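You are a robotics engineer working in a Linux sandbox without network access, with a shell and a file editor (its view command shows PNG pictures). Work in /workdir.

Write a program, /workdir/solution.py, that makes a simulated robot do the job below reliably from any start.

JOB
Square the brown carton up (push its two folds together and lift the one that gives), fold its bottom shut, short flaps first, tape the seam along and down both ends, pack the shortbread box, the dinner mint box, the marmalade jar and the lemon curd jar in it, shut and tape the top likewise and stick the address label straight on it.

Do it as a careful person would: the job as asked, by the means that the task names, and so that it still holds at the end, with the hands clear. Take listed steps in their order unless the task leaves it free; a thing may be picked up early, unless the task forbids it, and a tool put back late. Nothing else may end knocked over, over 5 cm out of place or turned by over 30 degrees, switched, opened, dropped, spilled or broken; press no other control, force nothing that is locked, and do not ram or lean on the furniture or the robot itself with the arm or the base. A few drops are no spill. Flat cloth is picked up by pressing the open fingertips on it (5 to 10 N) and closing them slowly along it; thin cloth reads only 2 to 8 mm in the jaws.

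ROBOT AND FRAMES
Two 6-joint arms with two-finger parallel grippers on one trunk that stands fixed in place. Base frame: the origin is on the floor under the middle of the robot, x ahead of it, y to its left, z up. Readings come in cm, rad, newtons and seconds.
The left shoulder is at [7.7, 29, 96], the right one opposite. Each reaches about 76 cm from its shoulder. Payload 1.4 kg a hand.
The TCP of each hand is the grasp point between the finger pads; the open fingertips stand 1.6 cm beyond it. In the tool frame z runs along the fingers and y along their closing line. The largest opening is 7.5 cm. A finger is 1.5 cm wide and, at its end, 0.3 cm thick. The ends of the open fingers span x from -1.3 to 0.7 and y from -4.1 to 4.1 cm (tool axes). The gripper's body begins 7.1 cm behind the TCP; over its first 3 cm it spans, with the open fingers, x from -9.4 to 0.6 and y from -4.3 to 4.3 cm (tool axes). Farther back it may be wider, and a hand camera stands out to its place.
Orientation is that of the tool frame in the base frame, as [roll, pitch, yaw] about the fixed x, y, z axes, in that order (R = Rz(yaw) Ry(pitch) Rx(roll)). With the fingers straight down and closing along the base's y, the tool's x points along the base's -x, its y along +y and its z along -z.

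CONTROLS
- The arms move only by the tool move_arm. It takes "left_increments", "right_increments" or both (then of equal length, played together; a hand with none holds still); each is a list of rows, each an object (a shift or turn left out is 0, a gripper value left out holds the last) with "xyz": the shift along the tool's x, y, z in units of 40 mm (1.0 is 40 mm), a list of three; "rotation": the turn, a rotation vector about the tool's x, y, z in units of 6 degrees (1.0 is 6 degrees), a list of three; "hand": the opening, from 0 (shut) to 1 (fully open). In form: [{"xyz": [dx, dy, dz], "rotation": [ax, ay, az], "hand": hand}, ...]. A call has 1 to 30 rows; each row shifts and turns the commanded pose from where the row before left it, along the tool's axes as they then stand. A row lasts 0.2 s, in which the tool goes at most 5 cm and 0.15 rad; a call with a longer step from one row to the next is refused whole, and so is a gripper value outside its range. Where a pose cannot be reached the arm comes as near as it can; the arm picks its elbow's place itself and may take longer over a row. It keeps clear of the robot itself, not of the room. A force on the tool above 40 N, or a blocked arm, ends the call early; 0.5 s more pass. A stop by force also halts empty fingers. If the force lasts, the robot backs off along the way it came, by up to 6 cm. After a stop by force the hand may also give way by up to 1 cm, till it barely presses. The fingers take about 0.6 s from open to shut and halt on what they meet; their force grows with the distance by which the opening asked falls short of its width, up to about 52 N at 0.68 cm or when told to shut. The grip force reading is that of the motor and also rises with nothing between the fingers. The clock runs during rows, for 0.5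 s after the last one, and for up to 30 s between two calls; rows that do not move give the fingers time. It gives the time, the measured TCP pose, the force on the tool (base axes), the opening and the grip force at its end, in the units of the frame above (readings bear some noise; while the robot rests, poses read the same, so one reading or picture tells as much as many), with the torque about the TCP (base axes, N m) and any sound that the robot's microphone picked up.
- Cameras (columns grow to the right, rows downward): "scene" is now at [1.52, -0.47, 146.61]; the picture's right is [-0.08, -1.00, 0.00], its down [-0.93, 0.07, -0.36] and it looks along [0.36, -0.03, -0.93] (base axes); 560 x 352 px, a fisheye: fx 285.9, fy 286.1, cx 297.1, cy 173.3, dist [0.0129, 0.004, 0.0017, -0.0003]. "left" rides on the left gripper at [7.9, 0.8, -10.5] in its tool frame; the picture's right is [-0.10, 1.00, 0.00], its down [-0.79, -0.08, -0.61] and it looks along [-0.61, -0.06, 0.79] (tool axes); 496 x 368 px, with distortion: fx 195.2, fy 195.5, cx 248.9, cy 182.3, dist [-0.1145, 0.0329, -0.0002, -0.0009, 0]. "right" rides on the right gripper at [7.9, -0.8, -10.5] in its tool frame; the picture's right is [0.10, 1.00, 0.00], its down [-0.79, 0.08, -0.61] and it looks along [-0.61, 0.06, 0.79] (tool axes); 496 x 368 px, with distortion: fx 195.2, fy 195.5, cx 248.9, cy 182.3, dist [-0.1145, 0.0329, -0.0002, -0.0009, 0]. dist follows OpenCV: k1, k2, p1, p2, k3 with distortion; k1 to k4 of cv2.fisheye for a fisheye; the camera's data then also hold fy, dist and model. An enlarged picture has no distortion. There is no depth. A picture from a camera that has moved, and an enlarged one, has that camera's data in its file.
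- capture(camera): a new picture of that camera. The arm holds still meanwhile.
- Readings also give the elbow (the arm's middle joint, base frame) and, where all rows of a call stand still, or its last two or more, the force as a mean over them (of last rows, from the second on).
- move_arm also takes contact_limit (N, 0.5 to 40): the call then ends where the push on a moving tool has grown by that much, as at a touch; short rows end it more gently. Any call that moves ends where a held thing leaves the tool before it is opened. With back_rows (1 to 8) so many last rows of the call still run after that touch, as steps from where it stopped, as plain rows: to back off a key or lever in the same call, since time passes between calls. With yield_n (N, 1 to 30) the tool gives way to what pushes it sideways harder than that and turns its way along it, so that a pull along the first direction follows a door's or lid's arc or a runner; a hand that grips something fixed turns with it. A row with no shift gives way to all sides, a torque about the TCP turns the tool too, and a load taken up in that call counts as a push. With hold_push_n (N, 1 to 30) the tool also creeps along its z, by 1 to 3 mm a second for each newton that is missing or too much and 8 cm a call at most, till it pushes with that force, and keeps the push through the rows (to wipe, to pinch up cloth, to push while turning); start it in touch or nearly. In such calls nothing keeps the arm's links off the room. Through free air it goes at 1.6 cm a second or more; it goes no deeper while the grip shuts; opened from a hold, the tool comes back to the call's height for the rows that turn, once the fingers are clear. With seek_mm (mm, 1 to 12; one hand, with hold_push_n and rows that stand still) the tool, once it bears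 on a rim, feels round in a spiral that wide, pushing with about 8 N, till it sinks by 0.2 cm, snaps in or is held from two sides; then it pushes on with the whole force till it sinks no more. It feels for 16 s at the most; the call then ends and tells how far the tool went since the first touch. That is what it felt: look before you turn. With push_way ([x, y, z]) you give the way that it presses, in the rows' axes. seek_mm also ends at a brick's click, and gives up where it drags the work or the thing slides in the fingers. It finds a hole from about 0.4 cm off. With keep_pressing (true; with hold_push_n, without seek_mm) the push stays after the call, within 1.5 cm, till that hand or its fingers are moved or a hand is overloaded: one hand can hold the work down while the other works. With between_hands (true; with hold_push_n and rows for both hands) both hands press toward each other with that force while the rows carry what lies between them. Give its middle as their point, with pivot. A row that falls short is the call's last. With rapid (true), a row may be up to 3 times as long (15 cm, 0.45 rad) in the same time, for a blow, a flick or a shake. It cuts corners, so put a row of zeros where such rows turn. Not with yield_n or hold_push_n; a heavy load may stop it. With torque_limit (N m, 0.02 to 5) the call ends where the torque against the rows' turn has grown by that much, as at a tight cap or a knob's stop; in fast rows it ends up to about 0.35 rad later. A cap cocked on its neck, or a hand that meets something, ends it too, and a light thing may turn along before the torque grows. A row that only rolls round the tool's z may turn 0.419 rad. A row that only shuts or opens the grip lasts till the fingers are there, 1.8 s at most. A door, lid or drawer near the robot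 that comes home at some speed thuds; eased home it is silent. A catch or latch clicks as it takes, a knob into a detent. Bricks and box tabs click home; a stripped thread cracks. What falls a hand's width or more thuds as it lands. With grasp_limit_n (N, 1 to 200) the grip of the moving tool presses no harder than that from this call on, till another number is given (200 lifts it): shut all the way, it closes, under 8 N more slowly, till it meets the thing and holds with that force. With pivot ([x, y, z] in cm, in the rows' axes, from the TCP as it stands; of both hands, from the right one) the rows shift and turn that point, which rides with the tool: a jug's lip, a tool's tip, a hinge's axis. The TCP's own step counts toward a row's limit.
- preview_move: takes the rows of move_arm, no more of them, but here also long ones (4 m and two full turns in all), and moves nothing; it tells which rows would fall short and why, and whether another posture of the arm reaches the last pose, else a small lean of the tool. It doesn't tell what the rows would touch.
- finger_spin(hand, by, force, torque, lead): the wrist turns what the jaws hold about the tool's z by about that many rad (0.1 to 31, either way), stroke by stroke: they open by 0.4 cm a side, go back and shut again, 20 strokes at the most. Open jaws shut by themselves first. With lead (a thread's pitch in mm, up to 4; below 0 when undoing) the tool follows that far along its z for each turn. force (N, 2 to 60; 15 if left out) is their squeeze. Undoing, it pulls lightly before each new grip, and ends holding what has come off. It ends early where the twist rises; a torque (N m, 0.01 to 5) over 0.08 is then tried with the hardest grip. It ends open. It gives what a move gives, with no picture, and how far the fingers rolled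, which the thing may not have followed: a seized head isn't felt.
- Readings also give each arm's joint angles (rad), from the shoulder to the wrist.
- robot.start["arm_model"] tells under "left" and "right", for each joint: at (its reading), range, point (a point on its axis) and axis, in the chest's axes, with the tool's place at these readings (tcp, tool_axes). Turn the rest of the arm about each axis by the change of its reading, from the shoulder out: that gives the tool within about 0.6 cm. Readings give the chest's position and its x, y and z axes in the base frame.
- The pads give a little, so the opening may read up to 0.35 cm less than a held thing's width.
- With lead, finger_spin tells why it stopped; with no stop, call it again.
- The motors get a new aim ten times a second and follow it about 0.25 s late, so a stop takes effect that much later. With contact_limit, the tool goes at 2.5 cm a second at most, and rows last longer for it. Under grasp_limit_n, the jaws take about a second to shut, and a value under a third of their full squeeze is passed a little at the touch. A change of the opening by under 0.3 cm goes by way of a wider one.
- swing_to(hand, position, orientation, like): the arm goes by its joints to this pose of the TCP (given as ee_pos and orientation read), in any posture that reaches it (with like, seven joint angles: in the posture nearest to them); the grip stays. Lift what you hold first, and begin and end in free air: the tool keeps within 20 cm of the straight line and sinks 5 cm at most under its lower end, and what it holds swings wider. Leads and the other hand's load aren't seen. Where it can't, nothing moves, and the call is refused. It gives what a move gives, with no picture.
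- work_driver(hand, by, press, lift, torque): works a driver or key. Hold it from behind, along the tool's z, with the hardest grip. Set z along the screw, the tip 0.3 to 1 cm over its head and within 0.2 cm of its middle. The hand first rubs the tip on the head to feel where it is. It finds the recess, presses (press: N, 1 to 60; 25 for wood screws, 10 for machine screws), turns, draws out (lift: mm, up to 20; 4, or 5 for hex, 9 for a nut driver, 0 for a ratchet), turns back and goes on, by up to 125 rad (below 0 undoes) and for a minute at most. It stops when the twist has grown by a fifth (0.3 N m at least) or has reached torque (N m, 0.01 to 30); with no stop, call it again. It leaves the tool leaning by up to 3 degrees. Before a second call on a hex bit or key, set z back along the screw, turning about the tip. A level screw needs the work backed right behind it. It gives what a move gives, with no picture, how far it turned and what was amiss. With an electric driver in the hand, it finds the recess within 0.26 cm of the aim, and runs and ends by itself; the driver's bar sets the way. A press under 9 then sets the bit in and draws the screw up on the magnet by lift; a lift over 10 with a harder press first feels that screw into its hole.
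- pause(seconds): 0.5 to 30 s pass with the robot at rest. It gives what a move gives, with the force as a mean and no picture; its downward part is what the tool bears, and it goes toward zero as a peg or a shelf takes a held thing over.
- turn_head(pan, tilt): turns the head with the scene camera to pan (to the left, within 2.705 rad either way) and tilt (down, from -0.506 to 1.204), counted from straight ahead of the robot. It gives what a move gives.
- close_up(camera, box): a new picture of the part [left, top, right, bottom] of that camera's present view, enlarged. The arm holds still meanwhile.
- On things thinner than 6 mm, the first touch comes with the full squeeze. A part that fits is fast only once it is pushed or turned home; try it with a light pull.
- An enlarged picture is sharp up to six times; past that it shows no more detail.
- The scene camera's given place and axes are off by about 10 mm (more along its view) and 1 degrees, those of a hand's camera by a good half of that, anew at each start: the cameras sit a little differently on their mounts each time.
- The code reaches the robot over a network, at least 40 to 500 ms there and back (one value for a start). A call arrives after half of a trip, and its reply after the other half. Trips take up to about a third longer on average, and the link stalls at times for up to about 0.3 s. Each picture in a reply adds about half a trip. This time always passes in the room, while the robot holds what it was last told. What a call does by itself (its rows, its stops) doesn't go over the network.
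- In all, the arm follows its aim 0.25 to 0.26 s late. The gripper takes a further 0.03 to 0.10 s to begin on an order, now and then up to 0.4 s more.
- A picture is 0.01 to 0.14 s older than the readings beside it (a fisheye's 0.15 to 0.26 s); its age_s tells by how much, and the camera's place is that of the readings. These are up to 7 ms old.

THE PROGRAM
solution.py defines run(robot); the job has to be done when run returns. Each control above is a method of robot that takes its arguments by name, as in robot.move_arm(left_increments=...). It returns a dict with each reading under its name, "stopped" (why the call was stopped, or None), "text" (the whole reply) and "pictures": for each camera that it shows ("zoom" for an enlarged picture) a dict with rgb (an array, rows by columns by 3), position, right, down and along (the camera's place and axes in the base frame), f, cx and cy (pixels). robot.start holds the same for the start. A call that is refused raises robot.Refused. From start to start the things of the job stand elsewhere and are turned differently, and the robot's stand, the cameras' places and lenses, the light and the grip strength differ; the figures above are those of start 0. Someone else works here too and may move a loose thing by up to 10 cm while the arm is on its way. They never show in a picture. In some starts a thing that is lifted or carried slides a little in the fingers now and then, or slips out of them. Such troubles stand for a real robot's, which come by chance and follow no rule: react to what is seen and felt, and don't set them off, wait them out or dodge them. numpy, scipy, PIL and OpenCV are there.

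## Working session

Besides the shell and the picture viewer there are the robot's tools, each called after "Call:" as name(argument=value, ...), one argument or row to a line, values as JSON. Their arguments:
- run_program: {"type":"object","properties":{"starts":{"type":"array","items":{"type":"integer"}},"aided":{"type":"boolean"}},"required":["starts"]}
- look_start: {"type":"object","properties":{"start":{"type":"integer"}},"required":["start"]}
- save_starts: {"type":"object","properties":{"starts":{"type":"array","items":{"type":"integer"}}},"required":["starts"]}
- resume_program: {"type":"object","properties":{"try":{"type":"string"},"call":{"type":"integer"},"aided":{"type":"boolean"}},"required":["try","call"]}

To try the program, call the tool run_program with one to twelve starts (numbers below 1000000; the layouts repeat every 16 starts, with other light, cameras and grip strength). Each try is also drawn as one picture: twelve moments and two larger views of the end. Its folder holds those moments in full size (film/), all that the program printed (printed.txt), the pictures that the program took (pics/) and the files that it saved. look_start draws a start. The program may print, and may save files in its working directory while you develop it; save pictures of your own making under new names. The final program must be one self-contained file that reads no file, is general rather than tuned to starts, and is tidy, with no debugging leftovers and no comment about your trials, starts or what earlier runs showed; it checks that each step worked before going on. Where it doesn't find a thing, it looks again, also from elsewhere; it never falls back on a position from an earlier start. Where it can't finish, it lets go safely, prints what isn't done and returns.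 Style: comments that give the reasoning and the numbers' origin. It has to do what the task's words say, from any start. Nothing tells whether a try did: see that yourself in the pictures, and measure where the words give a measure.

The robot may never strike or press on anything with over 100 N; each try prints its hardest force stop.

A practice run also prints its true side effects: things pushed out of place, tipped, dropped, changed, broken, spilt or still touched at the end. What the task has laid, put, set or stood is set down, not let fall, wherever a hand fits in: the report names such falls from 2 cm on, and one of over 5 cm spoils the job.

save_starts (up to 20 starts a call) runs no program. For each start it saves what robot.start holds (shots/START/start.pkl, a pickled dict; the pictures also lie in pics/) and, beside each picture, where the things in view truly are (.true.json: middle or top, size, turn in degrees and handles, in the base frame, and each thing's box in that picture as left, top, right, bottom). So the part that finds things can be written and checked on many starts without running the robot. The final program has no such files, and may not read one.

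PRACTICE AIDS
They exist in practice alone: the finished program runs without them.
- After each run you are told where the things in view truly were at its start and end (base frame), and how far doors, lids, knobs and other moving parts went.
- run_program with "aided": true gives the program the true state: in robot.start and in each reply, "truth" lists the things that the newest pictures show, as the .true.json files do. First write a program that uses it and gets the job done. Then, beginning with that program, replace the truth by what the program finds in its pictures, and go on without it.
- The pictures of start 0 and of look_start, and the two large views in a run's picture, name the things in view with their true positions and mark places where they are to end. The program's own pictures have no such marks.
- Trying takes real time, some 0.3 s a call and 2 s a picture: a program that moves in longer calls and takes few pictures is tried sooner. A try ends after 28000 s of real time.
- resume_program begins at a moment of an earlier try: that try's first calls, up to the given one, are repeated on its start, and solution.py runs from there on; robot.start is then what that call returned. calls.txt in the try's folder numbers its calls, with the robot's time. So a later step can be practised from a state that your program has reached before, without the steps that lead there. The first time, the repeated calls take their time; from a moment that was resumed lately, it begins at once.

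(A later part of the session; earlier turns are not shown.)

Call:
run_program(
  starts=[33,49,20,44,46,34,48,41,35,38,39,40],
  aided=true,
)

```text
start 33: the program ran to its end; ended at 141 s after 96 calls; force stops 0; side effects: gift carton is still touched; gift carton front bottom is still touched; picture: runs/080_start33/film.png
truly, at the start (base frame, cm): brown carton middle [29.8, -2.9, 74.2], turned -79.0 degrees; shortbread box middle [52.0, 7.8, 75.8], turned 9.0 degrees; brown carton inside top [25.4, -3.8, 82.8], turned -79.0 degrees; dinner mint box middle [53.9, 29.1, 75.5], turned 102.0 degrees; marmalade jar middle [28.1, 17.9, 77.0], turned -62.0 degrees; lemon curd jar middle [40.3, 28.2, 77.0], turned -79.0 degrees; address label middle [52.8, -22.6, 81.5], turned -97.0 degrees; brown carton back wall middle [33.2, -19.6, 75.2], turned to 178.0 degrees (shut 90.0, open 0.0); brown carton back top flap middle [42.4, -17.7, 75.2], turned to 0.0 degrees (shut 90.0, open 0.0); brown carton left wall middle [29.1, 0.5, 74.9], turned to 2.0 degrees (shut 90.0, open 0.0); brown carton back bottom flap middle [24.0, -21.4, 75.2], turned to 0.0 degrees (shut 90.0, open 0.0); brown carton front top flap middle [39.0, -1.1, 74.2], turned to 0.0 degrees (shut 90.0, open 0.0); brown carton front bottom flap middle [20.6, -4.8, 74.2], turned to 0.0 degrees (shut 90.0, open 0.0); microwave timer dial middle [43.0, 46.6, 100.7], turned to 0.0 degrees (shut 0.0, open 300.0); brown carton left top flap middle [37.9, 2.3, 74.9], turned to 0.0 degrees (shut 90.0, open 0.0); brown carton left bottom flap middle [20.3, -1.2, 74.9], turned to 0.0 degrees (shut 90.0, open 0.0)
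truly, at the end (base frame, cm): brown carton middle [22.5, -6.3, 82.0], turned -78.0 degrees; shortbread box middle [48.0, 16.7, 75.8], turned -21.0 degrees; dinner mint box middle [53.9, 29.1, 75.5], turned 102.0 degrees; marmalade jar middle [30.1, 24.7, 77.0], turned -62.0 degrees; lemon curd jar middle [40.3, 28.2, 77.0], turned -79.0 degrees; address label middle [52.8, -22.6, 81.5], turned -97.0 degrees; microwave timer dial middle [43.0, 46.6, 100.7], turned to 0.0 degrees (shut 0.0, open 300.0); microwave power dial middle [43.0, 46.6, 110.4], turned to 180.0 degrees (shut 0.0, open 180.0); brown carton right bottom flap middle [22.3, -23.6, 91.4], turned to -0.0 degrees (shut 90.0, open 0.0); brown carton right wall middle [29.8, -21.4, 87.0], turned to 65.9 degrees (shut 90.0, open 0.0); brown carton back bottom flap middle [24.2, -15.2, 99.5], turned to 0.0 degrees (shut 90.0, open 0.0); red tape gun middle [41.4, -45.6, 76.9], turned 18.0 degrees; brown carton back wall middle [32.0, -12.9, 94.9], turned to 114.1 degrees (shut 90.0, open 0.0); brown carton right top flap middle [37.3, -19.2, 82.6], turned to 1.2 degrees (shut 90.0, open 0.0); microwave door middle [45.8, 69.6, 105.1], turned to 0.0 degrees (shut 0.0, open 100.0); brown carton back top flap middle [39.9, -10.7, 90.3], turned to -0.1 degrees (shut 90.0, open 0.0)
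truly, parts that move: brown carton back wall turns from 90 (shut) to 0 (open) degrees: 178 at the start, 45 to 178 on the way, 114.1 at the end; brown carton back top flap turns from 90 (shut) to 0 (open) degrees: 0 at the start, -0.1 to 0 on the way, -0.1 at the end; brown carton left wall turns from 90 (shut) to 0 (open) degrees: 2 at the start, 2 to 135 on the way, 65.9 at the end; brown carton back bottom flap turns from 90 (shut) to 0 (open) degrees: 0 at the start, 0 to 0 on the way, 0 at the end; brown carton front top flap turns from 90 (shut) to 0 (open) degrees: 0 at the start, 0 to 1.9 on the way, 1.9 at the end; brown carton front bottom flap turns from 90 (shut) to 0 (open) degrees: 0 at the start, -1.1 to 0.5 on the way, -1.1 at the end; microwave timer dial turns from 0 (shut) to 300 (open) degrees: 0 at the start, 0 to 0 on the way, 0 at the end; brown carton left top flap turns from 90 (shut) to 0 (open) degrees: 0 at the start, -0.9 to 2.5 on the way, -0.9 at the end
Trying again: the carton was not found
Stopped because the carton was not found. Not done: stand it on its top, fold the bottom shut, turn the tape gun round, tape the bottom, turn the carton over, pack the shortbread box, pack the dinner mint box, pack the marmalade jar, pack the lemon curd jar, fold the top shut, tape the top, put the tape gun back, stick the label on

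start 49: the program ran to its end; ended at 1144 s after 552 calls; force stops 0; side effects: none; picture: runs/080_start49/film.png
truly, at the start (base frame, cm): brown carton middle [29.8, -2.9, 74.2], turned -79.0 degrees; shortbread box middle [52.0, 7.8, 75.8], turned 9.0 degrees; brown carton inside top [25.4, -3.8, 82.8], turned -79.0 degrees; dinner mint box middle [53.9, 29.1, 75.5], turned 102.0 degrees; marmalade jar middle [28.1, 17.9, 77.0], turned -62.0 degrees; lemon curd jar middle [40.3, 28.2, 77.0], turned -79.0 degrees; address label middle [52.8, -22.6, 81.5], turned -97.0 degrees; brown carton left top flap middle [37.9, 2.3, 74.9], turned to 0.0 degrees (shut 90.0, open 0.0); brown carton front bottom flap middle [20.6, -4.8, 74.2], turned to 0.0 degrees (shut 90.0, open 0.0); brown carton left bottom flap middle [20.3, -1.2, 74.9], turned to 0.0 degrees (shut 90.0, open 0.0); brown carton left wall middle [29.1, 0.5, 74.9], turned to 2.0 degrees (shut 90.0, open 0.0); brown carton back bottom flap middle [24.0, -21.4, 75.2], turned to 0.0 degrees (shut 90.0, open 0.0); brown carton back wall middle [33.2, -19.6, 75.2], turned to 178.0 degrees (shut 90.0, open 0.0); microwave power dial middle [43.0, 46.6, 110.4], turned to 180.0 degrees (shut 0.0, open 180.0); brown carton front top flap middle [39.0, -1.1, 74.2], turned to 0.0 degrees (shut 90.0, open 0.0); brown carton back top flap middle [42.4, -17.7, 75.2], turned to 0.0 degrees (shut 90.0, open 0.0)
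truly, at the end (base frame, cm): brown carton middle [43.6, 8.4, 79.2], turned -41.0 degrees; marmalade jar middle [46.9, -1.2, 77.7], turned -47.0 degrees; lemon curd jar middle [42.7, -7.1, 77.7], turned -116.0 degrees; address label middle [52.8, -22.6, 81.5], turned -97.0 degrees; microwave timer dial middle [43.0, 46.6, 100.7], turned to 0.0 degrees (shut 0.0, open 300.0); microwave power dial middle [43.0, 46.6, 110.4], turned to 180.0 degrees (shut 0.0, open 180.0); red tape gun middle [33.4, -38.8, 76.9], turned 36.0 degrees; microwave door middle [45.8, 69.6, 105.1], turned to 0.0 degrees (shut 0.0, open 100.0); label feeder middle [55.3, -22.9, 77.7], turned -97.0 degrees; brown carton left wall middle [28.8, 9.8, 79.2], turned to 89.2 degrees (shut 90.0, open 0.0); brown carton left top flap middle [32.1, 7.0, 83.9], turned to 89.9 degrees (shut 90.0, open 0.0); top sink unit drawer middle [49.6, 69.5, 78.8], slid to 0.0 (shut 0.0, open 47.5); brown carton back wall middle [32.4, -4.8, 79.2], turned to 90.8 degrees (shut 90.0, open 0.0); brown carton front top flap middle [40.8, 5.2, 84.3], turned to 90.1 degrees (shut 90.0, open 0.0); brown carton back top flap middle [35.2, -1.6, 84.3], turned to 89.7 degrees (shut 90.0, open 0.0); brown carton right top flap middle [43.9, -3.4, 83.9], turned to 89.9 degrees (shut 90.0, open 0.0)
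truly, parts that move: brown carton left top flap turns from 90 (shut) to 0 (open) degrees: 0 at the start, 0 to 122.3 on the way, 89.9 at the end; brown carton front bottom flap turns from 90 (shut) to 0 (open) degrees: 0 at the start, -1.5 to 90.1 on the way, 90 at the end; brown carton left bottom flap turns from 90 (shut) to 0 (open) degrees: 0 at the start, 0 to 143 on the way, 89.8 at the end; brown carton left wall turns from 90 (shut) to 0 (open) degrees: 2 at the start, 2 to 135 on the way, 89.2 at the end; brown carton back bottom flap turns from 90 (shut) to 0 (open) degrees: 0 at the start, -1.5 to 90.3 on the way, 90 at the end; brown carton back wall turns from 90 (shut) to 0 (open) degrees: 178 at the start, 45 to 178 on the way, 90.8 at the end; microwave power dial turns from 0 (shut) to 180 (open) degrees: 180 at the start, 180 to 180 on the way, 180 at the end; brown carton front top flap turns from 90 (shut) to 0 (open) degrees: 0 at the start, -1.4 to 90.3 on the way, 90.1 at the end
Trying again: the carton has been moved
Trying again: the carton would not turn
Trying again: the carton would not turn
Trying again: the tape does not go down both ends
Trying again: the tape does not go down both ends
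Stopped because one strip does not cover the seam. Not done: tape the top, put the tape gun back, stick the label on

start 20: the program ran to its end; ended at 947 s after 382 calls; force stops 0; side effects: none; picture: runs/080_start20/film.png
truly, at the start (base frame, cm): brown carton middle [29.4, -4.1, 74.2], turned -89.0 degrees; shortbread box middle [37.1, 20.9, 75.8], turned 102.0 degrees; brown carton inside top [24.9, -4.1, 82.8], turned -89.0 degrees; dinner mint box middle [56.4, -5.9, 75.5], turned 73.0 degrees; marmalade jar middle [45.8, 24.8, 77.0], turned -80.0 degrees; lemon curd jar middle [28.7, 21.1, 77.0], turned -16.0 degrees; address label middle [58.9, -28.2, 81.5], turned -85.0 degrees; microwave timer dial middle [43.0, 41.7, 100.7], turned to 0.0 degrees (shut 0.0, open 300.0); microwave power dial middle [43.0, 41.7, 110.4], turned to 180.0 degrees (shut 0.0, open 180.0); brown carton back wall middle [29.6, -21.0, 75.2], turned to 178.0 degrees (shut 90.0, open 0.0); brown carton left wall middle [29.4, -0.5, 74.9], turned to 2.0 degrees (shut 90.0, open 0.0); brown carton front top flap middle [38.8, -4.0, 74.2], turned to 0.0 degrees (shut 90.0, open 0.0); brown carton back top flap middle [38.9, -21.0, 75.2], turned to 0.0 degrees (shut 90.0, open 0.0); brown carton left top flap middle [38.4, -0.5, 74.9], turned to 0.0 degrees (shut 90.0, open 0.0); brown carton front bottom flap middle [20.0, -4.1, 74.2], turned to 0.0 degrees (shut 90.0, open 0.0); brown carton back bottom flap middle [20.2, -21.1, 75.2], turned to 0.0 degrees (shut 90.0, open 0.0)
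truly, at the end (base frame, cm): brown carton middle [43.3, -8.7, 79.2], turned -54.0 degrees; marmalade jar middle [46.5, -18.0, 77.7], turned -109.0 degrees; lemon curd jar middle [38.6, -23.8, 77.7], turned -9.0 degrees; address label middle [34.0, -16.2, 84.5], turned 36.0 degrees; microwave timer dial middle [43.0, 41.7, 100.7], turned to 0.0 degrees (shut 0.0, open 300.0); microwave power dial middle [43.0, 41.7, 110.4], turned to 180.0 degrees (shut 0.0, open 180.0); microwave door middle [45.8, 64.6, 105.1], turned to 0.0 degrees (shut 0.0, open 100.0); red tape gun middle [36.1, -50.2, 76.9], turned 15.0 degrees; brown carton right top flap middle [40.9, -20.3, 83.9], turned to 89.8 degrees (shut 90.0, open 0.0); brown carton back top flap middle [32.9, -16.5, 84.3], turned to 89.8 degrees (shut 90.0, open 0.0); brown carton right wall middle [43.5, -23.7, 79.2], turned to 89.0 degrees (shut 90.0, open 0.0); brown carton back wall middle [29.4, -19.0, 79.2], turned to 91.0 degrees (shut 90.0, open 0.0); brown carton front top flap middle [39.8, -11.2, 84.3], turned to 90.0 degrees (shut 90.0, open 0.0); top sink unit drawer middle [49.6, 64.5, 78.8], slid to 0.0 (shut 0.0, open 47.5); brown carton left top flap middle [31.8, -7.4, 83.9], turned to 89.8 degrees (shut 90.0, open 0.0); microwave turntable middle [62.3, 63.8, 95.8], turned to 0.0 degrees (shut 0.0, open 90.0)
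truly, parts that move: microwave timer dial turns from 0 (shut) to 300 (open) degrees: 0 at the start, 0 to 0 on the way, 0 at the end; microwave power dial turns from 0 (shut) to 180 (open) degrees: 180 at the start, 180 to 180 on the way, 180 at the end; brown carton back wall turns from 90 (shut) to 0 (open) degrees: 178 at the start, 45 to 178 on the way, 91 at the end; brown carton left wall turns from 90 (shut) to 0 (open) degrees: 2 at the start, 2 to 135 on the way, 89 at the end; brown carton front top flap turns from 90 (shut) to 0 (open) degrees: 0 at the start, -1.1 to 90.3 on the way, 90 at the end; brown carton back top flap turns from 90 (shut) to 0 (open) degrees: 0 at the start, -0.6 to 90 on the way, 89.8 at the end; brown carton left top flap turns from 90 (shut) to 0 (open) degrees: 0 at the start, 0 to 123.1 on the way, 89.8 at the end; brown carton front bottom flap turns from 90 (shut) to 0 (open) degrees: 0 at the start, -0.9 to 90.1 on the way, 90 at the end
Trying again: the fold did not give
The carton is packed, taped and labelled.

start 44: the program ran to its end; ended at 1163 s after 573 calls; force stops 0; side effects: none; picture: runs/080_start44/film.png
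truly, at the start (base frame, cm): brown carton middle [49.1, -18.9, 74.2], turned -109.0 degrees; shortbread box middle [58.0, 8.3, 75.8], turned -62.0 degrees; brown carton inside top [44.9, -17.4, 82.8], turned -109.0 degrees; dinner mint box middle [69.6, -26.2, 75.5], turned -175.0 degrees; marmalade jar middle [68.9, 3.4, 77.0], turned -113.0 degrees; lemon curd jar middle [44.4, 5.9, 77.0], turned -15.0 degrees; address label middle [67.6, -37.8, 81.5], turned -102.0 degrees; brown carton front bottom flap middle [40.2, -15.8, 74.2], turned to 0.0 degrees (shut 90.0, open 0.0); brown carton back bottom flap middle [34.6, -31.9, 75.2], turned to 0.0 degrees (shut 90.0, open 0.0); brown carton left bottom flap middle [41.8, -12.6, 74.9], turned to 0.0 degrees (shut 90.0, open 0.0); brown carton back wall middle [43.5, -35.0, 75.2], turned to 178.0 degrees (shut 90.0, open 0.0); brown carton left wall middle [50.3, -15.6, 74.9], turned to 2.0 degrees (shut 90.0, open 0.0); microwave timer dial middle [58.0, 31.6, 100.7], turned to 0.0 degrees (shut 0.0, open 300.0); microwave power dial middle [58.0, 31.6, 110.4], turned to 180.0 degrees (shut 0.0, open 180.0); brown carton front top flap middle [58.0, -22.0, 74.2], turned to 0.0 degrees (shut 90.0, open 0.0); brown carton back top flap middle [52.4, -38.0, 75.2], turned to 0.0 degrees (shut 90.0, open 0.0)
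truly, at the end (base frame, cm): lemon curd jar middle [37.7, -17.7, 77.7], turned 46.0 degrees; address label middle [67.6, -37.8, 81.5], turned -102.0 degrees; brown carton back top flap middle [41.1, -24.7, 84.3], turned to 89.7 degrees (shut 90.0, open 0.0); brown carton back wall middle [37.3, -26.8, 79.2], turned to 90.0 degrees (shut 90.0, open 0.0); brown carton right top flap middle [48.7, -29.4, 83.9], turned to 89.7 degrees (shut 90.0, open 0.0); microwave timer dial middle [58.0, 31.6, 100.7], turned to 0.0 degrees (shut 0.0, open 300.0); microwave power dial middle [58.0, 31.6, 110.4], turned to 180.0 degrees (shut 0.0, open 180.0); red tape gun middle [42.8, -54.6, 76.9], turned 25.0 degrees; brown carton right wall middle [50.8, -33.2, 79.2], turned to 90.0 degrees (shut 90.0, open 0.0); brown carton front top flap middle [48.7, -20.4, 84.3], turned to 90.0 degrees (shut 90.0, open 0.0); brown carton left top flap middle [41.0, -15.7, 83.9], turned to 89.7 degrees (shut 90.0, open 0.0); microwave door middle [60.8, 54.6, 105.1], turned to 0.0 degrees (shut 0.0, open 100.0); brown carton back bottom flap middle [41.1, -24.7, 74.2], turned to 90.0 degrees (shut 90.0, open 0.0); brown carton left wall middle [38.9, -11.9, 79.2], turned to 90.0 degrees (shut 90.0, open 0.0); top sink unit drawer middle [64.6, 54.5, 78.8], slid to 0.0 (shut 0.0, open 47.5)
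truly, parts that move: brown carton front bottom flap turns from 90 (shut) to 0 (open) degrees: 0 at the start, 0 to 90.3 on the way, 90 at the end; brown carton back bottom flap turns from 90 (shut) to 0 (open) degrees: 0 at the start, 0 to 90.3 on the way, 90 at the end; brown carton left bottom flap turns from 90 (shut) to 0 (open) degrees: 0 at the start, 0 to 142.6 on the way, 89.7 at the end; brown carton back wall turns from 90 (shut) to 0 (open) degrees: 178 at the start, 45 to 178 on the way, 90 at the end; brown carton left wall turns from 90 (shut) to 0 (open) degrees: 2 at the start, 2 to 135 on the way, 90 at the end; microwave timer dial turns from 0 (shut) to 300 (open) degrees: 0 at the start, 0 to 0 on the way, 0 at the end; microwave power dial turns from 0 (shut) to 180 (open) degrees: 180 at the start, 180 to 180 on the way, 180 at the end; brown carton front top flap turns from 90 (shut) to 0 (open) degrees: 0 at the start, -1.9 to 90.3 on the way, 90 at the end
Trying again: stopped in row 5 (right hand): the held thing left the tool; the commanded pose is now the measured one
Trying again: the shortbread box cannot be taken
Trying again: the tape does not go down both ends
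Trying again: the tape was not cut
Stopped because the tape was not cut. Not done: tape the top, put the tape gun back, stick the label on

start 46: the program ran to its end; ended at 809 s after 380 calls; force stops 0; side effects: none; picture: runs/080_start46/film.png
truly, at the start (base frame, cm): brown carton middle [41.8, -2.8, 74.2], turned -89.0 degrees; shortbread box middle [55.4, 18.1, 75.8], turned -160.0 degrees; brown carton inside top [37.3, -2.9, 82.8], turned -89.0 degrees; dinner mint box middle [61.7, 4.0, 75.5], turned -103.0 degrees; marmalade jar middle [69.4, 22.1, 77.0], turned 16.0 degrees; lemon curd jar middle [42.0, 14.7, 77.0], turned -13.0 degrees; address label middle [68.1, -33.0, 81.5], turned -80.0 degrees; brown carton back bottom flap middle [32.6, -19.9, 75.2], turned to 0.0 degrees (shut 90.0, open 0.0); brown carton front bottom flap middle [32.4, -2.9, 74.2], turned to 0.0 degrees (shut 90.0, open 0.0); brown carton left bottom flap middle [32.8, 0.6, 74.9], turned to 0.0 degrees (shut 90.0, open 0.0); brown carton back wall middle [42.0, -19.8, 75.2], turned to 178.0 degrees (shut 90.0, open 0.0); brown carton left wall middle [41.8, 0.7, 74.9], turned to 2.0 degrees (shut 90.0, open 0.0); brown carton back top flap middle [51.4, -19.7, 75.2], turned to 0.0 degrees (shut 90.0, open 0.0); brown carton front top flap middle [51.2, -2.7, 74.2], turned to 0.0 degrees (shut 90.0, open 0.0); brown carton left top flap middle [50.8, 0.8, 74.9], turned to 0.0 degrees (shut 90.0, open 0.0); microwave timer dial middle [58.0, 36.6, 100.7], turned to 0.0 degrees (shut 0.0, open 300.0)
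truly, at the end (base frame, cm): brown carton middle [51.7, -13.5, 79.2], turned -55.0 degrees; marmalade jar middle [52.2, -22.0, 77.7], turned -32.0 degrees; lemon curd jar middle [45.9, -26.3, 77.7], turned -57.0 degrees; address label middle [42.3, -21.3, 84.6], turned 36.0 degrees; brown carton back top flap middle [41.0, -21.0, 84.3], turned to 90.0 degrees (shut 90.0, open 0.0); brown carton back wall middle [37.5, -23.4, 79.2], turned to 90.3 degrees (shut 90.0, open 0.0); microwave timer dial middle [58.0, 36.6, 100.7], turned to 0.0 degrees (shut 0.0, open 300.0); brown carton right top flap middle [49.1, -24.9, 83.9], turned to 89.8 degrees (shut 90.0, open 0.0); microwave power dial middle [58.0, 36.6, 110.4], turned to 180.0 degrees (shut 0.0, open 180.0); brown carton right wall middle [51.5, -28.4, 79.2], turned to 89.7 degrees (shut 90.0, open 0.0); brown carton left top flap middle [40.1, -12.0, 83.9], turned to 89.8 degrees (shut 90.0, open 0.0); brown carton front top flap middle [48.1, -15.9, 84.3], turned to 90.0 degrees (shut 90.0, open 0.0); brown carton back bottom flap middle [41.0, -21.0, 74.2], turned to 90.0 degrees (shut 90.0, open 0.0); red tape gun middle [51.8, -52.2, 76.9], turned -6.0 degrees; microwave door middle [60.8, 59.6, 105.1], turned to 0.0 degrees (shut 0.0, open 100.0); brown carton right bottom flap middle [49.1, -24.9, 74.5], turned to 89.7 degrees (shut 90.0, open 0.0)
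truly, parts that move: brown carton back bottom flap turns from 90 (shut) to 0 (open) degrees: 0 at the start, 0 to 90.3 on the way, 90 at the end; brown carton front bottom flap turns from 90 (shut) to 0 (open) degrees: 0 at the start, 0 to 90.3 on the way, 90 at the end; brown carton left bottom flap turns from 90 (shut) to 0 (open) degrees: 0 at the start, 0 to 150.4 on the way, 89.7 at the end; brown carton back wall turns from 90 (shut) to 0 (open) degrees: 178 at the start, 45 to 178 on the way, 90.3 at the end; brown carton left wall turns from 90 (shut) to 0 (open) degrees: 2 at the start, 2 to 135 on the way, 89.7 at the end; brown carton back top flap turns from 90 (shut) to 0 (open) degrees: 0 at the start, -0.1 to 90.3 on the way, 90 at the end; brown carton front top flap turns from 90 (shut) to 0 (open) degrees: 0 at the start, -0.3 to 90.3 on the way, 90 at the end; brown carton left top flap turns from 90 (shut) to 0 (open) degrees: 0 at the start, 0 to 126.2 on the way, 89.8 at the end
The carton is packed, taped and labelled.

start 34: the program ran to its end; ended at 818 s after 386 calls; force stops 0; side effects: none; picture: runs/080_start34/film.png
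truly, at the start (base frame, cm): brown carton middle [33.3, -10.4, 74.2], turned -95.0 degrees; shortbread box middle [48.2, 17.4, 75.8], turned -81.0 degrees; brown carton inside top [28.9, -10.0, 82.8], turned -95.0 degrees; dinner mint box middle [51.0, 4.6, 75.5], turned 162.0 degrees; marmalade jar middle [31.3, 9.2, 77.0], turned -65.0 degrees; lemon curd jar middle [39.3, 24.4, 77.0], turned 80.0 degrees; address label middle [59.4, -34.4, 81.5], turned -74.0 degrees; brown carton back wall middle [31.8, -27.3, 75.2], turned to 178.0 degrees (shut 90.0, open 0.0); brown carton back top flap middle [41.1, -28.2, 75.2], turned to 0.0 degrees (shut 90.0, open 0.0); brown carton back bottom flap middle [22.4, -26.5, 75.2], turned to 0.0 degrees (shut 90.0, open 0.0); brown carton left wall middle [33.6, -6.9, 74.9], turned to 2.0 degrees (shut 90.0, open 0.0); brown carton front top flap middle [42.6, -11.3, 74.2], turned to 0.0 degrees (shut 90.0, open 0.0); brown carton front bottom flap middle [24.0, -9.6, 74.2], turned to 0.0 degrees (shut 90.0, open 0.0); brown carton left top flap middle [42.6, -7.7, 74.9], turned to 0.0 degrees (shut 90.0, open 0.0); brown carton left bottom flap middle [24.7, -6.1, 74.9], turned to 0.0 degrees (shut 90.0, open 0.0); microwave timer dial middle [48.0, 36.6, 100.7], turned to 0.0 degrees (shut 0.0, open 300.0)
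truly, at the end (base frame, cm): brown carton middle [43.8, -11.8, 79.2], turned -57.0 degrees; dinner mint box middle [33.8, -19.4, 76.2], turned 124.0 degrees; address label middle [34.2, -19.0, 84.5], turned 32.0 degrees; microwave timer dial middle [48.0, 36.6, 100.7], turned to 0.0 degrees (shut 0.0, open 300.0); microwave power dial middle [48.0, 36.6, 110.4], turned to 180.0 degrees (shut 0.0, open 180.0); microwave door middle [50.8, 59.6, 105.1], turned to 0.0 degrees (shut 0.0, open 100.0); brown carton right top flap middle [40.8, -23.2, 83.9], turned to 89.8 degrees (shut 90.0, open 0.0); brown carton back top flap middle [32.9, -19.0, 84.3], turned to 90.1 degrees (shut 90.0, open 0.0); brown carton right wall middle [43.1, -26.8, 79.2], turned to 89.5 degrees (shut 90.0, open 0.0); red tape gun middle [42.7, -52.0, 76.9], turned 11.0 degrees; brown carton back wall middle [29.3, -21.3, 79.2], turned to 90.5 degrees (shut 90.0, open 0.0); brown carton front top flap middle [40.2, -14.2, 84.3], turned to 90.1 degrees (shut 90.0, open 0.0); brown carton left top flap middle [32.3, -10.0, 83.9], turned to 89.8 degrees (shut 90.0, open 0.0); top sink unit drawer middle [54.6, 59.5, 78.8], slid to 0.0 (shut 0.0, open 47.5); microwave turntable middle [67.3, 58.7, 95.8], turned to 0.0 degrees (shut 0.0, open 90.0); label feeder middle [61.9, -33.7, 77.7], turned -74.0 degrees
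truly, parts that move: brown carton back wall turns from 90 (shut) to 0 (open) degrees: 178 at the start, 45 to 178 on the way, 90.5 at the end; brown carton back top flap turns from 90 (shut) to 0 (open) degrees: 0 at the start, -1.5 to 90.2 on the way, 90.1 at the end; brown carton back bottom flap turns from 90 (shut) to 0 (open) degrees: 0 at the start, -1.5 to 90.3 on the way, 90 at the end; brown carton left wall turns from 90 (shut) to 0 (open) degrees: 2 at the start, 2 to 135 on the way, 89.5 at the end; brown carton front top flap turns from 90 (shut) to 0 (open) degrees: 0 at the start, -0.5 to 90.3 on the way, 90.1 at the end; brown carton front bottom flap turns from 90 (shut) to 0 (open) degrees: 0 at the start, -1.5 to 90.3 on the way, 90 at the end; brown carton left top flap turns from 90 (shut) to 0 (open) degrees: 0 at the start, 0 to 116.6 on the way, 89.8 at the end; brown carton left bottom flap turns from 90 (shut) to 0 (open) degrees: 0 at the start, 0 to 147.6 on the way, 89.7 at the end
Trying again: a pose is out of reach
The carton is packed, taped and labelled.

start 48: the program ran to its end; ended at 660 s after 392 calls; force stops 0; side effects: none; picture: runs/080_start48/film.png
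truly, at the start (base frame, cm): shortbread box middle [65.5, 14.0, 75.8], turned 95.0 degrees; brown carton inside top [43.0, 0.0, 82.8], turned -90.0 degrees; dinner mint box middle [66.2, -5.2, 75.5], turned 116.0 degrees; marmalade jar middle [49.9, 34.3, 77.0], turned 111.0 degrees; lemon curd jar middle [41.6, 35.6, 77.0], turned -94.0 degrees; address label middle [68.5, -23.5, 81.5], turned -90.0 degrees; brown carton back bottom flap middle [38.1, -17.0, 75.2], turned to 0.0 degrees (shut 90.0, open 0.0); brown carton front bottom flap middle [38.1, 0.0, 74.2], turned to 0.0 degrees (shut 90.0, open 0.0); brown carton left bottom flap middle [38.5, 3.5, 74.9], turned to 0.0 degrees (shut 90.0, open 0.0); brown carton back wall middle [47.5, -17.0, 75.2], turned to 178.0 degrees (shut 90.0, open 0.0); brown carton left wall middle [47.5, 3.5, 74.9], turned to 2.0 degrees (shut 90.0, open 0.0); brown carton back top flap middle [56.9, -17.0, 75.2], turned to 0.0 degrees (shut 90.0, open 0.0); brown carton front top flap middle [56.9, 0.0, 74.2], turned to 0.0 degrees (shut 90.0, open 0.0); brown carton left top flap middle [56.5, 3.5, 74.9], turned to 0.0 degrees (shut 90.0, open 0.0); microwave timer dial middle [58.0, 46.6, 100.7], turned to 0.0 degrees (shut 0.0, open 300.0); microwave power dial middle [58.0, 46.6, 110.4], turned to 180.0 degrees (shut 0.0, open 180.0)
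truly, at the end (base frame, cm): brown carton middle [49.4, -9.5, 79.2], turned -99.0 degrees; shortbread box middle [43.7, -10.8, 76.4], turned 82.0 degrees; brown carton inside top [40.8, -8.2, 74.8], turned -99.0 degrees; dinner mint box middle [36.9, -9.2, 76.1], turned 80.0 degrees; marmalade jar middle [45.1, -1.0, 77.7], turned 132.0 degrees; lemon curd jar middle [35.4, 36.8, 77.0], turned -103.0 degrees; address label middle [68.5, -23.5, 81.5], turned -90.0 degrees; brown carton right top flap middle [39.0, -20.3, 88.2], turned to -0.0 degrees (shut 90.0, open 0.0); microwave timer dial middle [58.0, 46.6, 100.7], turned to 0.0 degrees (shut 0.0, open 300.0); microwave power dial middle [58.0, 46.6, 110.4], turned to 180.0 degrees (shut 0.0, open 180.0); brown carton right wall middle [39.0, -20.3, 79.2], turned to 89.8 degrees (shut 90.0, open 0.0); red tape gun middle [50.1, -39.7, 76.9], turned 42.0 degrees; brown carton back top flap middle [32.3, -7.0, 88.6], turned to 1.1 degrees (shut 90.0, open 0.0); brown carton right bottom flap middle [39.6, -16.0, 74.5], turned to 89.8 degrees (shut 90.0, open 0.0); brown carton front top flap middle [49.4, -9.5, 88.6], turned to 0.4 degrees (shut 90.0, open 0.0); brown carton back wall middle [32.2, -6.9, 79.2], turned to 90.2 degrees (shut 90.0, open 0.0)
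truly, parts that move: brown carton back bottom flap turns from 90 (shut) to 0 (open) degrees: 0 at the start, -1.4 to 90.3 on the way, 90 at the end; brown carton front bottom flap turns from 90 (shut) to 0 (open) degrees: 0 at the start, -1.5 to 90.3 on the way, 90.1 at the end; brown carton left bottom flap turns from 90 (shut) to 0 (open) degrees: 0 at the start, 0 to 153.5 on the way, 89.8 at the end; brown carton back wall turns from 90 (shut) to 0 (open) degrees: 178 at the start, 45 to 178 on the way, 90.2 at the end; brown carton left wall turns from 90 (shut) to 0 (open) degrees: 2 at the start, 2 to 135 on the way, 89.8 at the end; brown carton back top flap turns from 90 (shut) to 0 (open) degrees: 0 at the start, -0.1 to 3.3 on the way, 1.1 at the end; brown carton front top flap turns from 90 (shut) to 0 (open) degrees: 0 at the start, -0.3 to 1.5 on the way, 0.4 at the end; brown carton left top flap turns from 90 (shut) to 0 (open) degrees: 0 at the start, 0 to 1.4 on the way, 0.9 at the end
Trying again: the fold did not give
Trying again: the lemon curd jar was not found
Trying again: the lemon curd jar was not found
Trying again: the lemon curd jar was not found
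Stopped because the lemon curd jar was not found. Not done: pack the lemon curd jar, fold the top shut, tape the top, put the tape gun back, stick the label on

start 41: the program ran to its end; ended at 679 s after 390 calls; force stops 0; side effects: none; picture: runs/080_start41/film.png
truly, at the start (base frame, cm): brown carton middle [47.4, -2.8, 74.2], turned -80.0 degrees; shortbread box middle [63.1, 19.0, 75.8], turned -41.0 degrees; brown carton inside top [43.1, -3.6, 82.8], turned -80.0 degrees; dinner mint box middle [67.1, 5.6, 75.5], turned 171.0 degrees; marmalade jar middle [39.3, 28.6, 77.0], turned -175.0 degrees; lemon curd jar middle [34.8, 21.2, 77.0], turned -93.0 degrees; address label middle [73.9, -23.4, 81.5], turned -104.0 degrees; brown carton back bottom flap middle [41.1, -21.2, 75.2], turned to 0.0 degrees (shut 90.0, open 0.0); brown carton front bottom flap middle [38.2, -4.4, 74.2], turned to 0.0 degrees (shut 90.0, open 0.0); brown carton left bottom flap middle [38.0, -0.9, 74.9], turned to 0.0 degrees (shut 90.0, open 0.0); brown carton back wall middle [50.4, -19.6, 75.2], turned to 178.0 degrees (shut 90.0, open 0.0); brown carton left wall middle [46.8, 0.6, 74.9], turned to 2.0 degrees (shut 90.0, open 0.0); brown carton left top flap middle [55.7, 2.2, 74.9], turned to 0.0 degrees (shut 90.0, open 0.0); brown carton back top flap middle [59.6, -18.0, 75.2], turned to 0.0 degrees (shut 90.0, open 0.0); brown carton front top flap middle [56.7, -1.2, 74.2], turned to 0.0 degrees (shut 90.0, open 0.0); microwave timer dial middle [58.0, 46.7, 100.7], turned to 0.0 degrees (shut 0.0, open 300.0)
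truly, at the end (base frame, cm): brown carton middle [53.4, -6.4, 79.2], turned -93.0 degrees; shortbread box middle [48.4, -9.0, 76.5], turned -90.0 degrees; dinner mint box middle [42.0, -7.3, 76.1], turned 89.0 degrees; marmalade jar middle [48.8, 1.1, 77.7], turned -148.0 degrees; address label middle [73.9, -23.4, 81.5], turned -104.0 degrees; microwave timer dial middle [58.0, 46.7, 100.7], turned to 0.0 degrees (shut 0.0, open 300.0); brown carton right top flap middle [44.1, -18.3, 88.2], turned to -0.0 degrees (shut 90.0, open 0.0); microwave power dial middle [58.0, 46.7, 110.4], turned to 180.0 degrees (shut 0.0, open 180.0); red tape gun middle [52.6, -39.6, 76.9], turned 41.0 degrees; brown carton right wall middle [44.1, -18.3, 79.2], turned to 88.8 degrees (shut 90.0, open 0.0); brown carton back top flap middle [36.2, -5.8, 88.6], turned to 1.1 degrees (shut 90.0, open 0.0); brown carton right bottom flap middle [44.3, -14.0, 74.5], turned to 89.8 degrees (shut 90.0, open 0.0); brown carton left top flap middle [45.4, 6.1, 88.2], turned to -1.5 degrees (shut 90.0, open 0.0); microwave door middle [60.8, 69.6, 105.1], turned to 0.0 degrees (shut 0.0, open 100.0); brown carton back wall middle [36.1, -5.8, 79.2], turned to 91.2 degrees (shut 90.0, open 0.0); brown carton front top flap middle [53.6, -6.5, 88.6], turned to -1.5 degrees (shut 90.0, open 0.0)
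truly, parts that move: brown carton back bottom flap turns from 90 (shut) to 0 (open) degrees: 0 at the start, -0.5 to 90.3 on the way, 90 at the end; brown carton front bottom flap turns from 90 (shut) to 0 (open) degrees: 0 at the start, -0.9 to 90.3 on the way, 90.1 at the end; brown carton left bottom flap turns from 90 (shut) to 0 (open) degrees: 0 at the start, 0 to 148.4 on the way, 89.8 at the end; brown carton back wall turns from 90 (shut) to 0 (open) degrees: 178 at the start, 45 to 178 on the way, 91.2 at the end; brown carton left wall turns from 90 (shut) to 0 (open) degrees: 2 at the start, 2 to 135 on the way, 88.8 at the end; brown carton left top flap turns from 90 (shut) to 0 (open) degrees: 0 at the start, -3.3 to 1.4 on the way, -1.5 at the end; brown carton back top flap turns from 90 (shut) to 0 (open) degrees: 0 at the start, -0.6 to 3.7 on the way, 1.1 at the end; brown carton front top flap turns from 90 (shut) to 0 (open) degrees: 0 at the start, -1.6 to 1.7 on the way, -1.5 at the end
Trying again: the fold did not give
Trying again: the lemon curd jar was not found
Trying again: the lemon curd jar was not found
Trying again: the lemon curd jar was not found
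Stopped because the lemon curd jar was not found. Not done: pack the lemon curd jar, fold the top shut, tape the top, put the tape gun back, stick the label on

start 35: the program ran to its end; ended at 964 s after 434 calls; force stops 0; side effects: none; picture: runs/080_start35/film.png
truly, at the start (base frame, cm): brown carton middle [43.6, -7.4, 74.2], turned -98.0 degrees; shortbread box middle [39.6, 16.0, 75.8], turned 178.0 degrees; brown carton inside top [39.2, -6.7, 82.8], turned -98.0 degrees; dinner mint box middle [63.6, 9.5, 75.5], turned 110.0 degrees; marmalade jar middle [58.4, 21.0, 77.0], turned 179.0 degrees; lemon curd jar middle [40.1, 25.6, 77.0], turned 11.0 degrees; address label middle [67.1, -29.1, 81.5], turned -84.0 degrees; microwave timer dial middle [53.0, 41.7, 100.7], turned to 0.0 degrees (shut 0.0, open 300.0); brown carton back bottom flap middle [31.9, -22.8, 75.2], turned to 0.0 degrees (shut 90.0, open 0.0); brown carton front bottom flap middle [34.4, -6.0, 74.2], turned to 0.0 degrees (shut 90.0, open 0.0); brown carton left bottom flap middle [35.3, -2.6, 74.9], turned to 0.0 degrees (shut 90.0, open 0.0); brown carton back wall middle [41.1, -24.2, 75.2], turned to 178.0 degrees (shut 90.0, open 0.0); microwave power dial middle [53.0, 41.7, 110.4], turned to 180.0 degrees (shut 0.0, open 180.0); brown carton left wall middle [44.2, -3.9, 74.9], turned to 2.0 degrees (shut 90.0, open 0.0); microwave door middle [55.8, 64.6, 105.1], turned to 0.0 degrees (shut 0.0, open 100.0); brown carton back top flap middle [50.4, -25.6, 75.2], turned to 0.0 degrees (shut 90.0, open 0.0)
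truly, at the end (base frame, cm): brown carton middle [48.3, -10.7, 79.2], turned -54.0 degrees; lemon curd jar middle [43.9, -25.5, 77.7], turned -48.0 degrees; address label middle [67.1, -29.1, 81.5], turned -84.0 degrees; microwave timer dial middle [53.0, 41.7, 100.7], turned to 0.0 degrees (shut 0.0, open 300.0); microwave power dial middle [53.0, 41.7, 110.4], turned to 180.0 degrees (shut 0.0, open 180.0); red tape gun middle [40.5, -45.8, 76.9], turned 25.0 degrees; brown carton back top flap middle [37.8, -18.5, 84.3], turned to 90.0 degrees (shut 90.0, open 0.0); brown carton right top flap middle [45.8, -22.3, 83.9], turned to 89.8 degrees (shut 90.0, open 0.0); brown carton back wall middle [34.3, -21.1, 79.2], turned to 90.8 degrees (shut 90.0, open 0.0); brown carton right wall middle [48.4, -25.8, 79.2], turned to 89.2 degrees (shut 90.0, open 0.0); microwave door middle [55.8, 64.6, 105.1], turned to 0.0 degrees (shut 0.0, open 100.0); brown carton front top flap middle [44.7, -13.3, 84.3], turned to 90.1 degrees (shut 90.0, open 0.0); brown carton back bottom flap middle [37.8, -18.5, 74.2], turned to 90.0 degrees (shut 90.0, open 0.0); brown carton left top flap middle [36.7, -9.5, 83.9], turned to 89.8 degrees (shut 90.0, open 0.0); brown carton left wall middle [34.1, -6.0, 79.2], turned to 89.2 degrees (shut 90.0, open 0.0); brown carton left bottom flap middle [36.7, -9.5, 74.5], turned to 89.7 degrees (shut 90.0, open 0.0)
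truly, parts that move: microwave timer dial turns from 0 (shut) to 300 (open) degrees: 0 at the start, 0 to 0 on the way, 0 at the end; brown carton back bottom flap turns from 90 (shut) to 0 (open) degrees: 0 at the start, 0 to 90.3 on the way, 90 at the end; brown carton front bottom flap turns from 90 (shut) to 0 (open) degrees: 0 at the start, 0 to 90.3 on the way, 90 at the end; brown carton left bottom flap turns from 90 (shut) to 0 (open) degrees: 0 at the start, 0 to 139.6 on the way, 89.7 at the end; brown carton back wall turns from 90 (shut) to 0 (open) degrees: 178 at the start, 45 to 178 on the way, 90.8 at the end; microwave power dial turns from 0 (shut) to 180 (open) degrees: 180 at the start, 180 to 180 on the way, 180 at the end; brown carton left wall turns from 90 (shut) to 0 (open) degrees: 2 at the start, 2 to 135 on the way, 89.2 at the end; microwave door turns from 0 (shut) to 100 (open) degrees: 0 at the start, 0 to 0 on the way, 0 at the end
Trying again: one strip does not cover the seam
Trying again: one strip does not cover the seam
Stopped because one strip does not cover the seam. Not done: tape the top, put the tape gun back, stick the label on

start 38: the program ran to its end; ended at 955 s after 446 calls; force stops 0; side effects: none; picture: runs/080_start38/film.png
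truly, at the start (base frame, cm): brown carton middle [42.5, 0.0, 74.2], turned -90.0 degrees; shortbread box middle [60.8, 22.1, 75.8], turned -116.0 degrees; brown carton inside top [38.0, 0.0, 82.8], turned -90.0 degrees; dinner mint box middle [62.2, 9.3, 75.5], turned -116.0 degrees; marmalade jar middle [32.8, 25.0, 77.0], turned 98.0 degrees; lemon curd jar middle [50.6, 20.5, 77.0], turned 170.0 degrees; address label middle [63.5, -23.5, 81.5], turned -90.0 degrees; brown carton front bottom flap middle [33.1, 0.0, 74.2], turned to 0.0 degrees (shut 90.0, open 0.0); brown carton back bottom flap middle [33.1, -17.0, 75.2], turned to 0.0 degrees (shut 90.0, open 0.0); brown carton left bottom flap middle [33.5, 3.5, 74.9], turned to 0.0 degrees (shut 90.0, open 0.0); microwave timer dial middle [53.0, 46.6, 100.7], turned to 0.0 degrees (shut 0.0, open 300.0); microwave power dial middle [53.0, 46.6, 110.4], turned to 180.0 degrees (shut 0.0, open 180.0); brown carton back wall middle [42.5, -17.0, 75.2], turned to 178.0 degrees (shut 90.0, open 0.0); brown carton left wall middle [42.5, 3.5, 74.9], turned to 2.0 degrees (shut 90.0, open 0.0); brown carton front top flap middle [51.9, 0.0, 74.2], turned to 0.0 degrees (shut 90.0, open 0.0); brown carton back top flap middle [51.9, -17.0, 75.2], turned to 0.0 degrees (shut 90.0, open 0.0)
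truly, at the end (base frame, cm): brown carton middle [47.1, 10.8, 79.2], turned -33.0 degrees; lemon curd jar middle [33.7, 4.9, 77.7], turned -109.0 degrees; address label middle [41.0, 0.2, 84.5], turned 57.0 degrees; microwave timer dial middle [53.0, 46.6, 100.7], turned to 0.0 degrees (shut 0.0, open 300.0); microwave power dial middle [53.0, 46.6, 110.4], turned to 180.0 degrees (shut 0.0, open 180.0); red tape gun middle [46.1, -41.8, 76.9], turned 10.0 degrees; microwave door middle [55.8, 69.6, 105.1], turned to 0.0 degrees (shut 0.0, open 100.0); brown carton left top flap middle [35.8, 7.9, 83.9], turned to 89.8 degrees (shut 90.0, open 0.0); brown carton left wall middle [32.2, 10.3, 79.2], turned to 89.8 degrees (shut 90.0, open 0.0); brown carton front top flap middle [44.7, 7.2, 84.3], turned to 90.1 degrees (shut 90.0, open 0.0)
truly, parts that move: brown carton front bottom flap turns from 90 (shut) to 0 (open) degrees: 0 at the start, -1.5 to 90.2 on the way, 90 at the end; brown carton back bottom flap turns from 90 (shut) to 0 (open) degrees: 0 at the start, -1.5 to 90.3 on the way, 90 at the end; brown carton left bottom flap turns from 90 (shut) to 0 (open) degrees: 0 at the start, 0 to 147.7 on the way, 89.7 at the end; microwave timer dial turns from 0 (shut) to 300 (open) degrees: 0 at the start, 0 to 0 on the way, 0 at the end; microwave power dial turns from 0 (shut) to 180 (open) degrees: 180 at the start, 180 to 180 on the way, 180 at the end; brown carton back wall turns from 90 (shut) to 0 (open) degrees: 178 at the start, 45 to 178 on the way, 90.2 at the end; brown carton left wall turns from 90 (shut) to 0 (open) degrees: 2 at the start, 2 to 135 on the way, 89.8 at the end; brown carton front top flap turns from 90 (shut) to 0 (open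) degrees: 0 at the start, -1.3 to 90.3 on the way, 90.1 at the end
Trying again: stopped in row 7 (left hand): the held thing left the tool; the commanded pose is now the measured one
Trying again: stopped in row 7 (right hand): the held thing left the tool; the commanded pose is now the measured one
The carton is packed, taped and labelled.

start 39: the program ran to its end; ended at 794 s after 365 calls; force stops 0; side effects: none; picture: runs/080_start39/film.png
truly, at the start (base frame, cm): shortbread box middle [55.0, 19.0, 75.8], turned 16.0 degrees; brown carton inside top [37.5, -8.7, 82.8], turned -106.0 degrees; dinner mint box middle [57.5, 5.3, 75.5], turned -15.0 degrees; marmalade jar middle [30.9, 12.4, 77.0], turned 31.0 degrees; lemon curd jar middle [28.1, 23.0, 77.0], turned 54.0 degrees; address label middle [61.4, -34.0, 81.5], turned -65.0 degrees; brown carton left bottom flap middle [34.1, -4.1, 74.9], turned to 0.0 degrees (shut 90.0, open 0.0); brown carton front bottom flap middle [32.7, -7.4, 74.2], turned to 0.0 degrees (shut 90.0, open 0.0); brown carton left wall middle [42.7, -6.6, 74.9], turned to 2.0 degrees (shut 90.0, open 0.0); brown carton right bottom flap middle [27.4, -27.2, 74.5], turned to -0.0 degrees (shut 90.0, open 0.0); brown carton right wall middle [36.0, -29.7, 74.5], turned to 2.0 degrees (shut 90.0, open 0.0); microwave timer dial middle [48.0, 36.6, 100.7], turned to 0.0 degrees (shut 0.0, open 300.0); brown carton back bottom flap middle [28.0, -23.7, 75.2], turned to 0.0 degrees (shut 90.0, open 0.0); brown carton back wall middle [37.0, -26.3, 75.2], turned to 178.0 degrees (shut 90.0, open 0.0); microwave power dial middle [48.0, 36.6, 110.4], turned to 180.0 degrees (shut 0.0, open 180.0);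 brown carton right top flap middle [44.7, -32.2, 74.5], turned to -0.0 degrees (shut 90.0, open 0.0)
truly, at the end (base frame, cm): brown carton middle [47.6, -13.6, 79.2], turned -58.0 degrees; brown carton inside top [40.2, -18.2, 74.8], turned -58.0 degrees; marmalade jar middle [48.0, -22.7, 77.7], turned 89.0 degrees; lemon curd jar middle [41.6, -26.5, 77.7], turned 57.0 degrees; address label middle [37.6, -20.6, 84.5], turned 32.0 degrees; microwave timer dial middle [48.0, 36.6, 100.7], turned to 0.0 degrees (shut 0.0, open 300.0); microwave power dial middle [48.0, 36.6, 110.4], turned to 180.0 degrees (shut 0.0, open 180.0); microwave door middle [50.8, 59.6, 105.1], turned to 0.0 degrees (shut 0.0, open 100.0); brown carton back top flap middle [36.6, -20.6, 84.3], turned to 90.1 degrees (shut 90.0, open 0.0); brown carton right top flap middle [44.3, -25.0, 83.9], turned to 89.8 degrees (shut 90.0, open 0.0); brown carton back wall middle [32.9, -22.9, 79.2], turned to 90.7 degrees (shut 90.0, open 0.0); brown carton right wall middle [46.6, -28.7, 79.2], turned to 89.3 degrees (shut 90.0, open 0.0); brown carton front top flap middle [43.9, -15.9, 84.3], turned to 90.1 degrees (shut 90.0, open 0.0); red tape gun middle [48.9, -53.4, 76.9], turned 2.0 degrees; brown carton right bottom flap middle [44.3, -25.0, 74.5], turned to 89.7 degrees (shut 90.0, open 0.0); brown carton back bottom flap middle [36.6, -20.6, 74.2], turned to 90.0 degrees (shut 90.0, open 0.0)
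truly, parts that move: brown carton left bottom flap turns from 90 (shut) to 0 (open) degrees: 0 at the start, 0 to 148.4 on the way, 89.7 at the end; brown carton front bottom flap turns from 90 (shut) to 0 (open) degrees: 0 at the start, -0.1 to 90.3 on the way, 90 at the end; brown carton left wall turns from 90 (shut) to 0 (open) degrees: 2 at the start, 2 to 135 on the way, 89.3 at the end; brown carton right bottom flap turns from 90 (shut) to 0 (open) degrees: -0 at the start, -0 to 140 on the way, 89.7 at the end; brown carton right wall turns from 90 (shut) to 0 (open) degrees: 2 at the start, 2 to 135 on the way, 89.3 at the end; microwave timer dial turns from 0 (shut) to 300 (open) degrees: 0 at the start, 0 to 0 on the way, 0 at the end; brown carton back bottom flap turns from 90 (shut) to 0 (open) degrees: 0 at the start, -0.1 to 90.3 on the way, 90 at the end; brown carton back wall turns from 90 (shut) to 0 (open) degrees: 178 at the start, 45 to 178 on the way, 90.7 at the end
The carton is packed, taped and labelled.

start 40: the program ran to its end; ended at 997 s after 460 calls; force stops 0; side effects: none; picture: runs/080_start40/film.png
truly, at the start (base frame, cm): brown carton middle [35.3, -14.3, 74.2], turned -98.0 degrees; shortbread box middle [44.1, 5.9, 75.8], turned -19.0 degrees; brown carton inside top [30.9, -13.6, 82.8], turned -98.0 degrees; dinner mint box middle [61.3, 3.0, 75.5], turned 109.0 degrees; marmalade jar middle [27.5, 12.2, 77.0], turned -143.0 degrees; lemon curd jar middle [38.2, 23.3, 77.0], turned -166.0 degrees; address label middle [56.0, -30.7, 81.5], turned -93.0 degrees; brown carton back wall middle [32.8, -31.1, 75.2], turned to 178.0 degrees (shut 90.0, open 0.0); brown carton back top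 flap middle [42.1, -32.5, 75.2], turned to 0.0 degrees (shut 90.0, open 0.0); brown carton back bottom flap middle [23.5, -29.7, 75.2], turned to 0.0 degrees (shut 90.0, open 0.0); brown carton front top flap middle [44.6, -15.7, 74.2], turned to 0.0 degrees (shut 90.0, open 0.0); brown carton left wall middle [35.8, -10.8, 74.9], turned to 2.0 degrees (shut 90.0, open 0.0); brown carton left top flap middle [44.7, -12.1, 74.9], turned to 0.0 degrees (shut 90.0, open 0.0); brown carton front bottom flap middle [26.0, -12.9, 74.2], turned to 0.0 degrees (shut 90.0, open 0.0); brown carton left bottom flap middle [26.9, -9.5, 74.9], turned to 0.0 degrees (shut 90.0, open 0.0); label feeder middle [58.6, -30.9, 77.7], turned -93.0 degrees
truly, at the end (base frame, cm): brown carton middle [42.3, -14.1, 79.2], turned -58.0 degrees; dinner mint box middle [32.8, -21.6, 76.1], turned 122.0 degrees; address label middle [56.0, -30.7, 81.5], turned -93.0 degrees; microwave timer dial middle [48.0, 36.6, 100.7], turned to 0.0 degrees (shut 0.0, open 300.0); microwave power dial middle [48.0, 36.6, 110.4], turned to 180.0 degrees (shut 0.0, open 180.0); brown carton right top flap middle [39.1, -25.4, 83.9], turned to 89.8 degrees (shut 90.0, open 0.0); microwave door middle [50.8, 59.6, 105.1], turned to 0.0 degrees (shut 0.0, open 100.0); brown carton back top flap middle [31.3, -21.0, 84.3], turned to 89.8 degrees (shut 90.0, open 0.0); brown carton right wall middle [41.3, -29.1, 79.2], turned to 89.6 degrees (shut 90.0, open 0.0); brown carton back wall middle [27.6, -23.3, 79.2], turned to 90.4 degrees (shut 90.0, open 0.0); brown carton front top flap middle [38.6, -16.4, 84.3], turned to 90.0 degrees (shut 90.0, open 0.0); brown carton left top flap middle [30.8, -12.0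, 83.9], turned to 89.8 degrees (shut 90.0, open 0.0); red tape gun middle [49.6, -55.1, 76.9], turned 2.0 degrees; top sink unit drawer middle [54.6, 59.5, 78.8], slid to 0.0 (shut 0.0, open 47.5); brown carton front bottom flap middle [38.6, -16.4, 74.2], turned to 90.0 degrees (shut 90.0, open 0.0); label feeder middle [58.6, -30.9, 77.7], turned -93.0 degrees
truly, parts that move: brown carton back wall turns from 90 (shut) to 0 (open) degrees: 178 at the start, 45 to 178 on the way, 90.4 at the end; brown carton back top flap turns from 90 (shut) to 0 (open) degrees: 0 at the start, 0 to 90.3 on the way, 89.8 at the end; brown carton back bottom flap turns from 90 (shut) to 0 (open) degrees: 0 at the start, 0 to 90.3 on the way, 90 at the end; brown carton front top flap turns from 90 (shut) to 0 (open) degrees: 0 at the start, -0.1 to 90.3 on the way, 90 at the end; brown carton left wall turns from 90 (shut) to 0 (open) degrees: 2 at the start, 2 to 135 on the way, 89.6 at the end; brown carton left top flap turns from 90 (shut) to 0 (open) degrees: 0 at the start, -1.8 to 114.4 on the way, 89.8 at the end; brown carton front bottom flap turns from 90 (shut) to 0 (open) degrees: 0 at the start, 0 to 90.3 on the way, 90 at the end; brown carton left bottom flap turns from 90 (shut) to 0 (open) degrees: 0 at the start, 0 to 140.2 on the way, 89.7 at the end
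Trying again: stopped in row 5 (left hand): the held thing left the tool; the commanded pose is now the measured one
Trying again: the label is not in the hand
Trying again: the label is not in the hand
Trying again: the label is not in the hand
Stopped because the label is not in the hand. Not done: stick the label on
```

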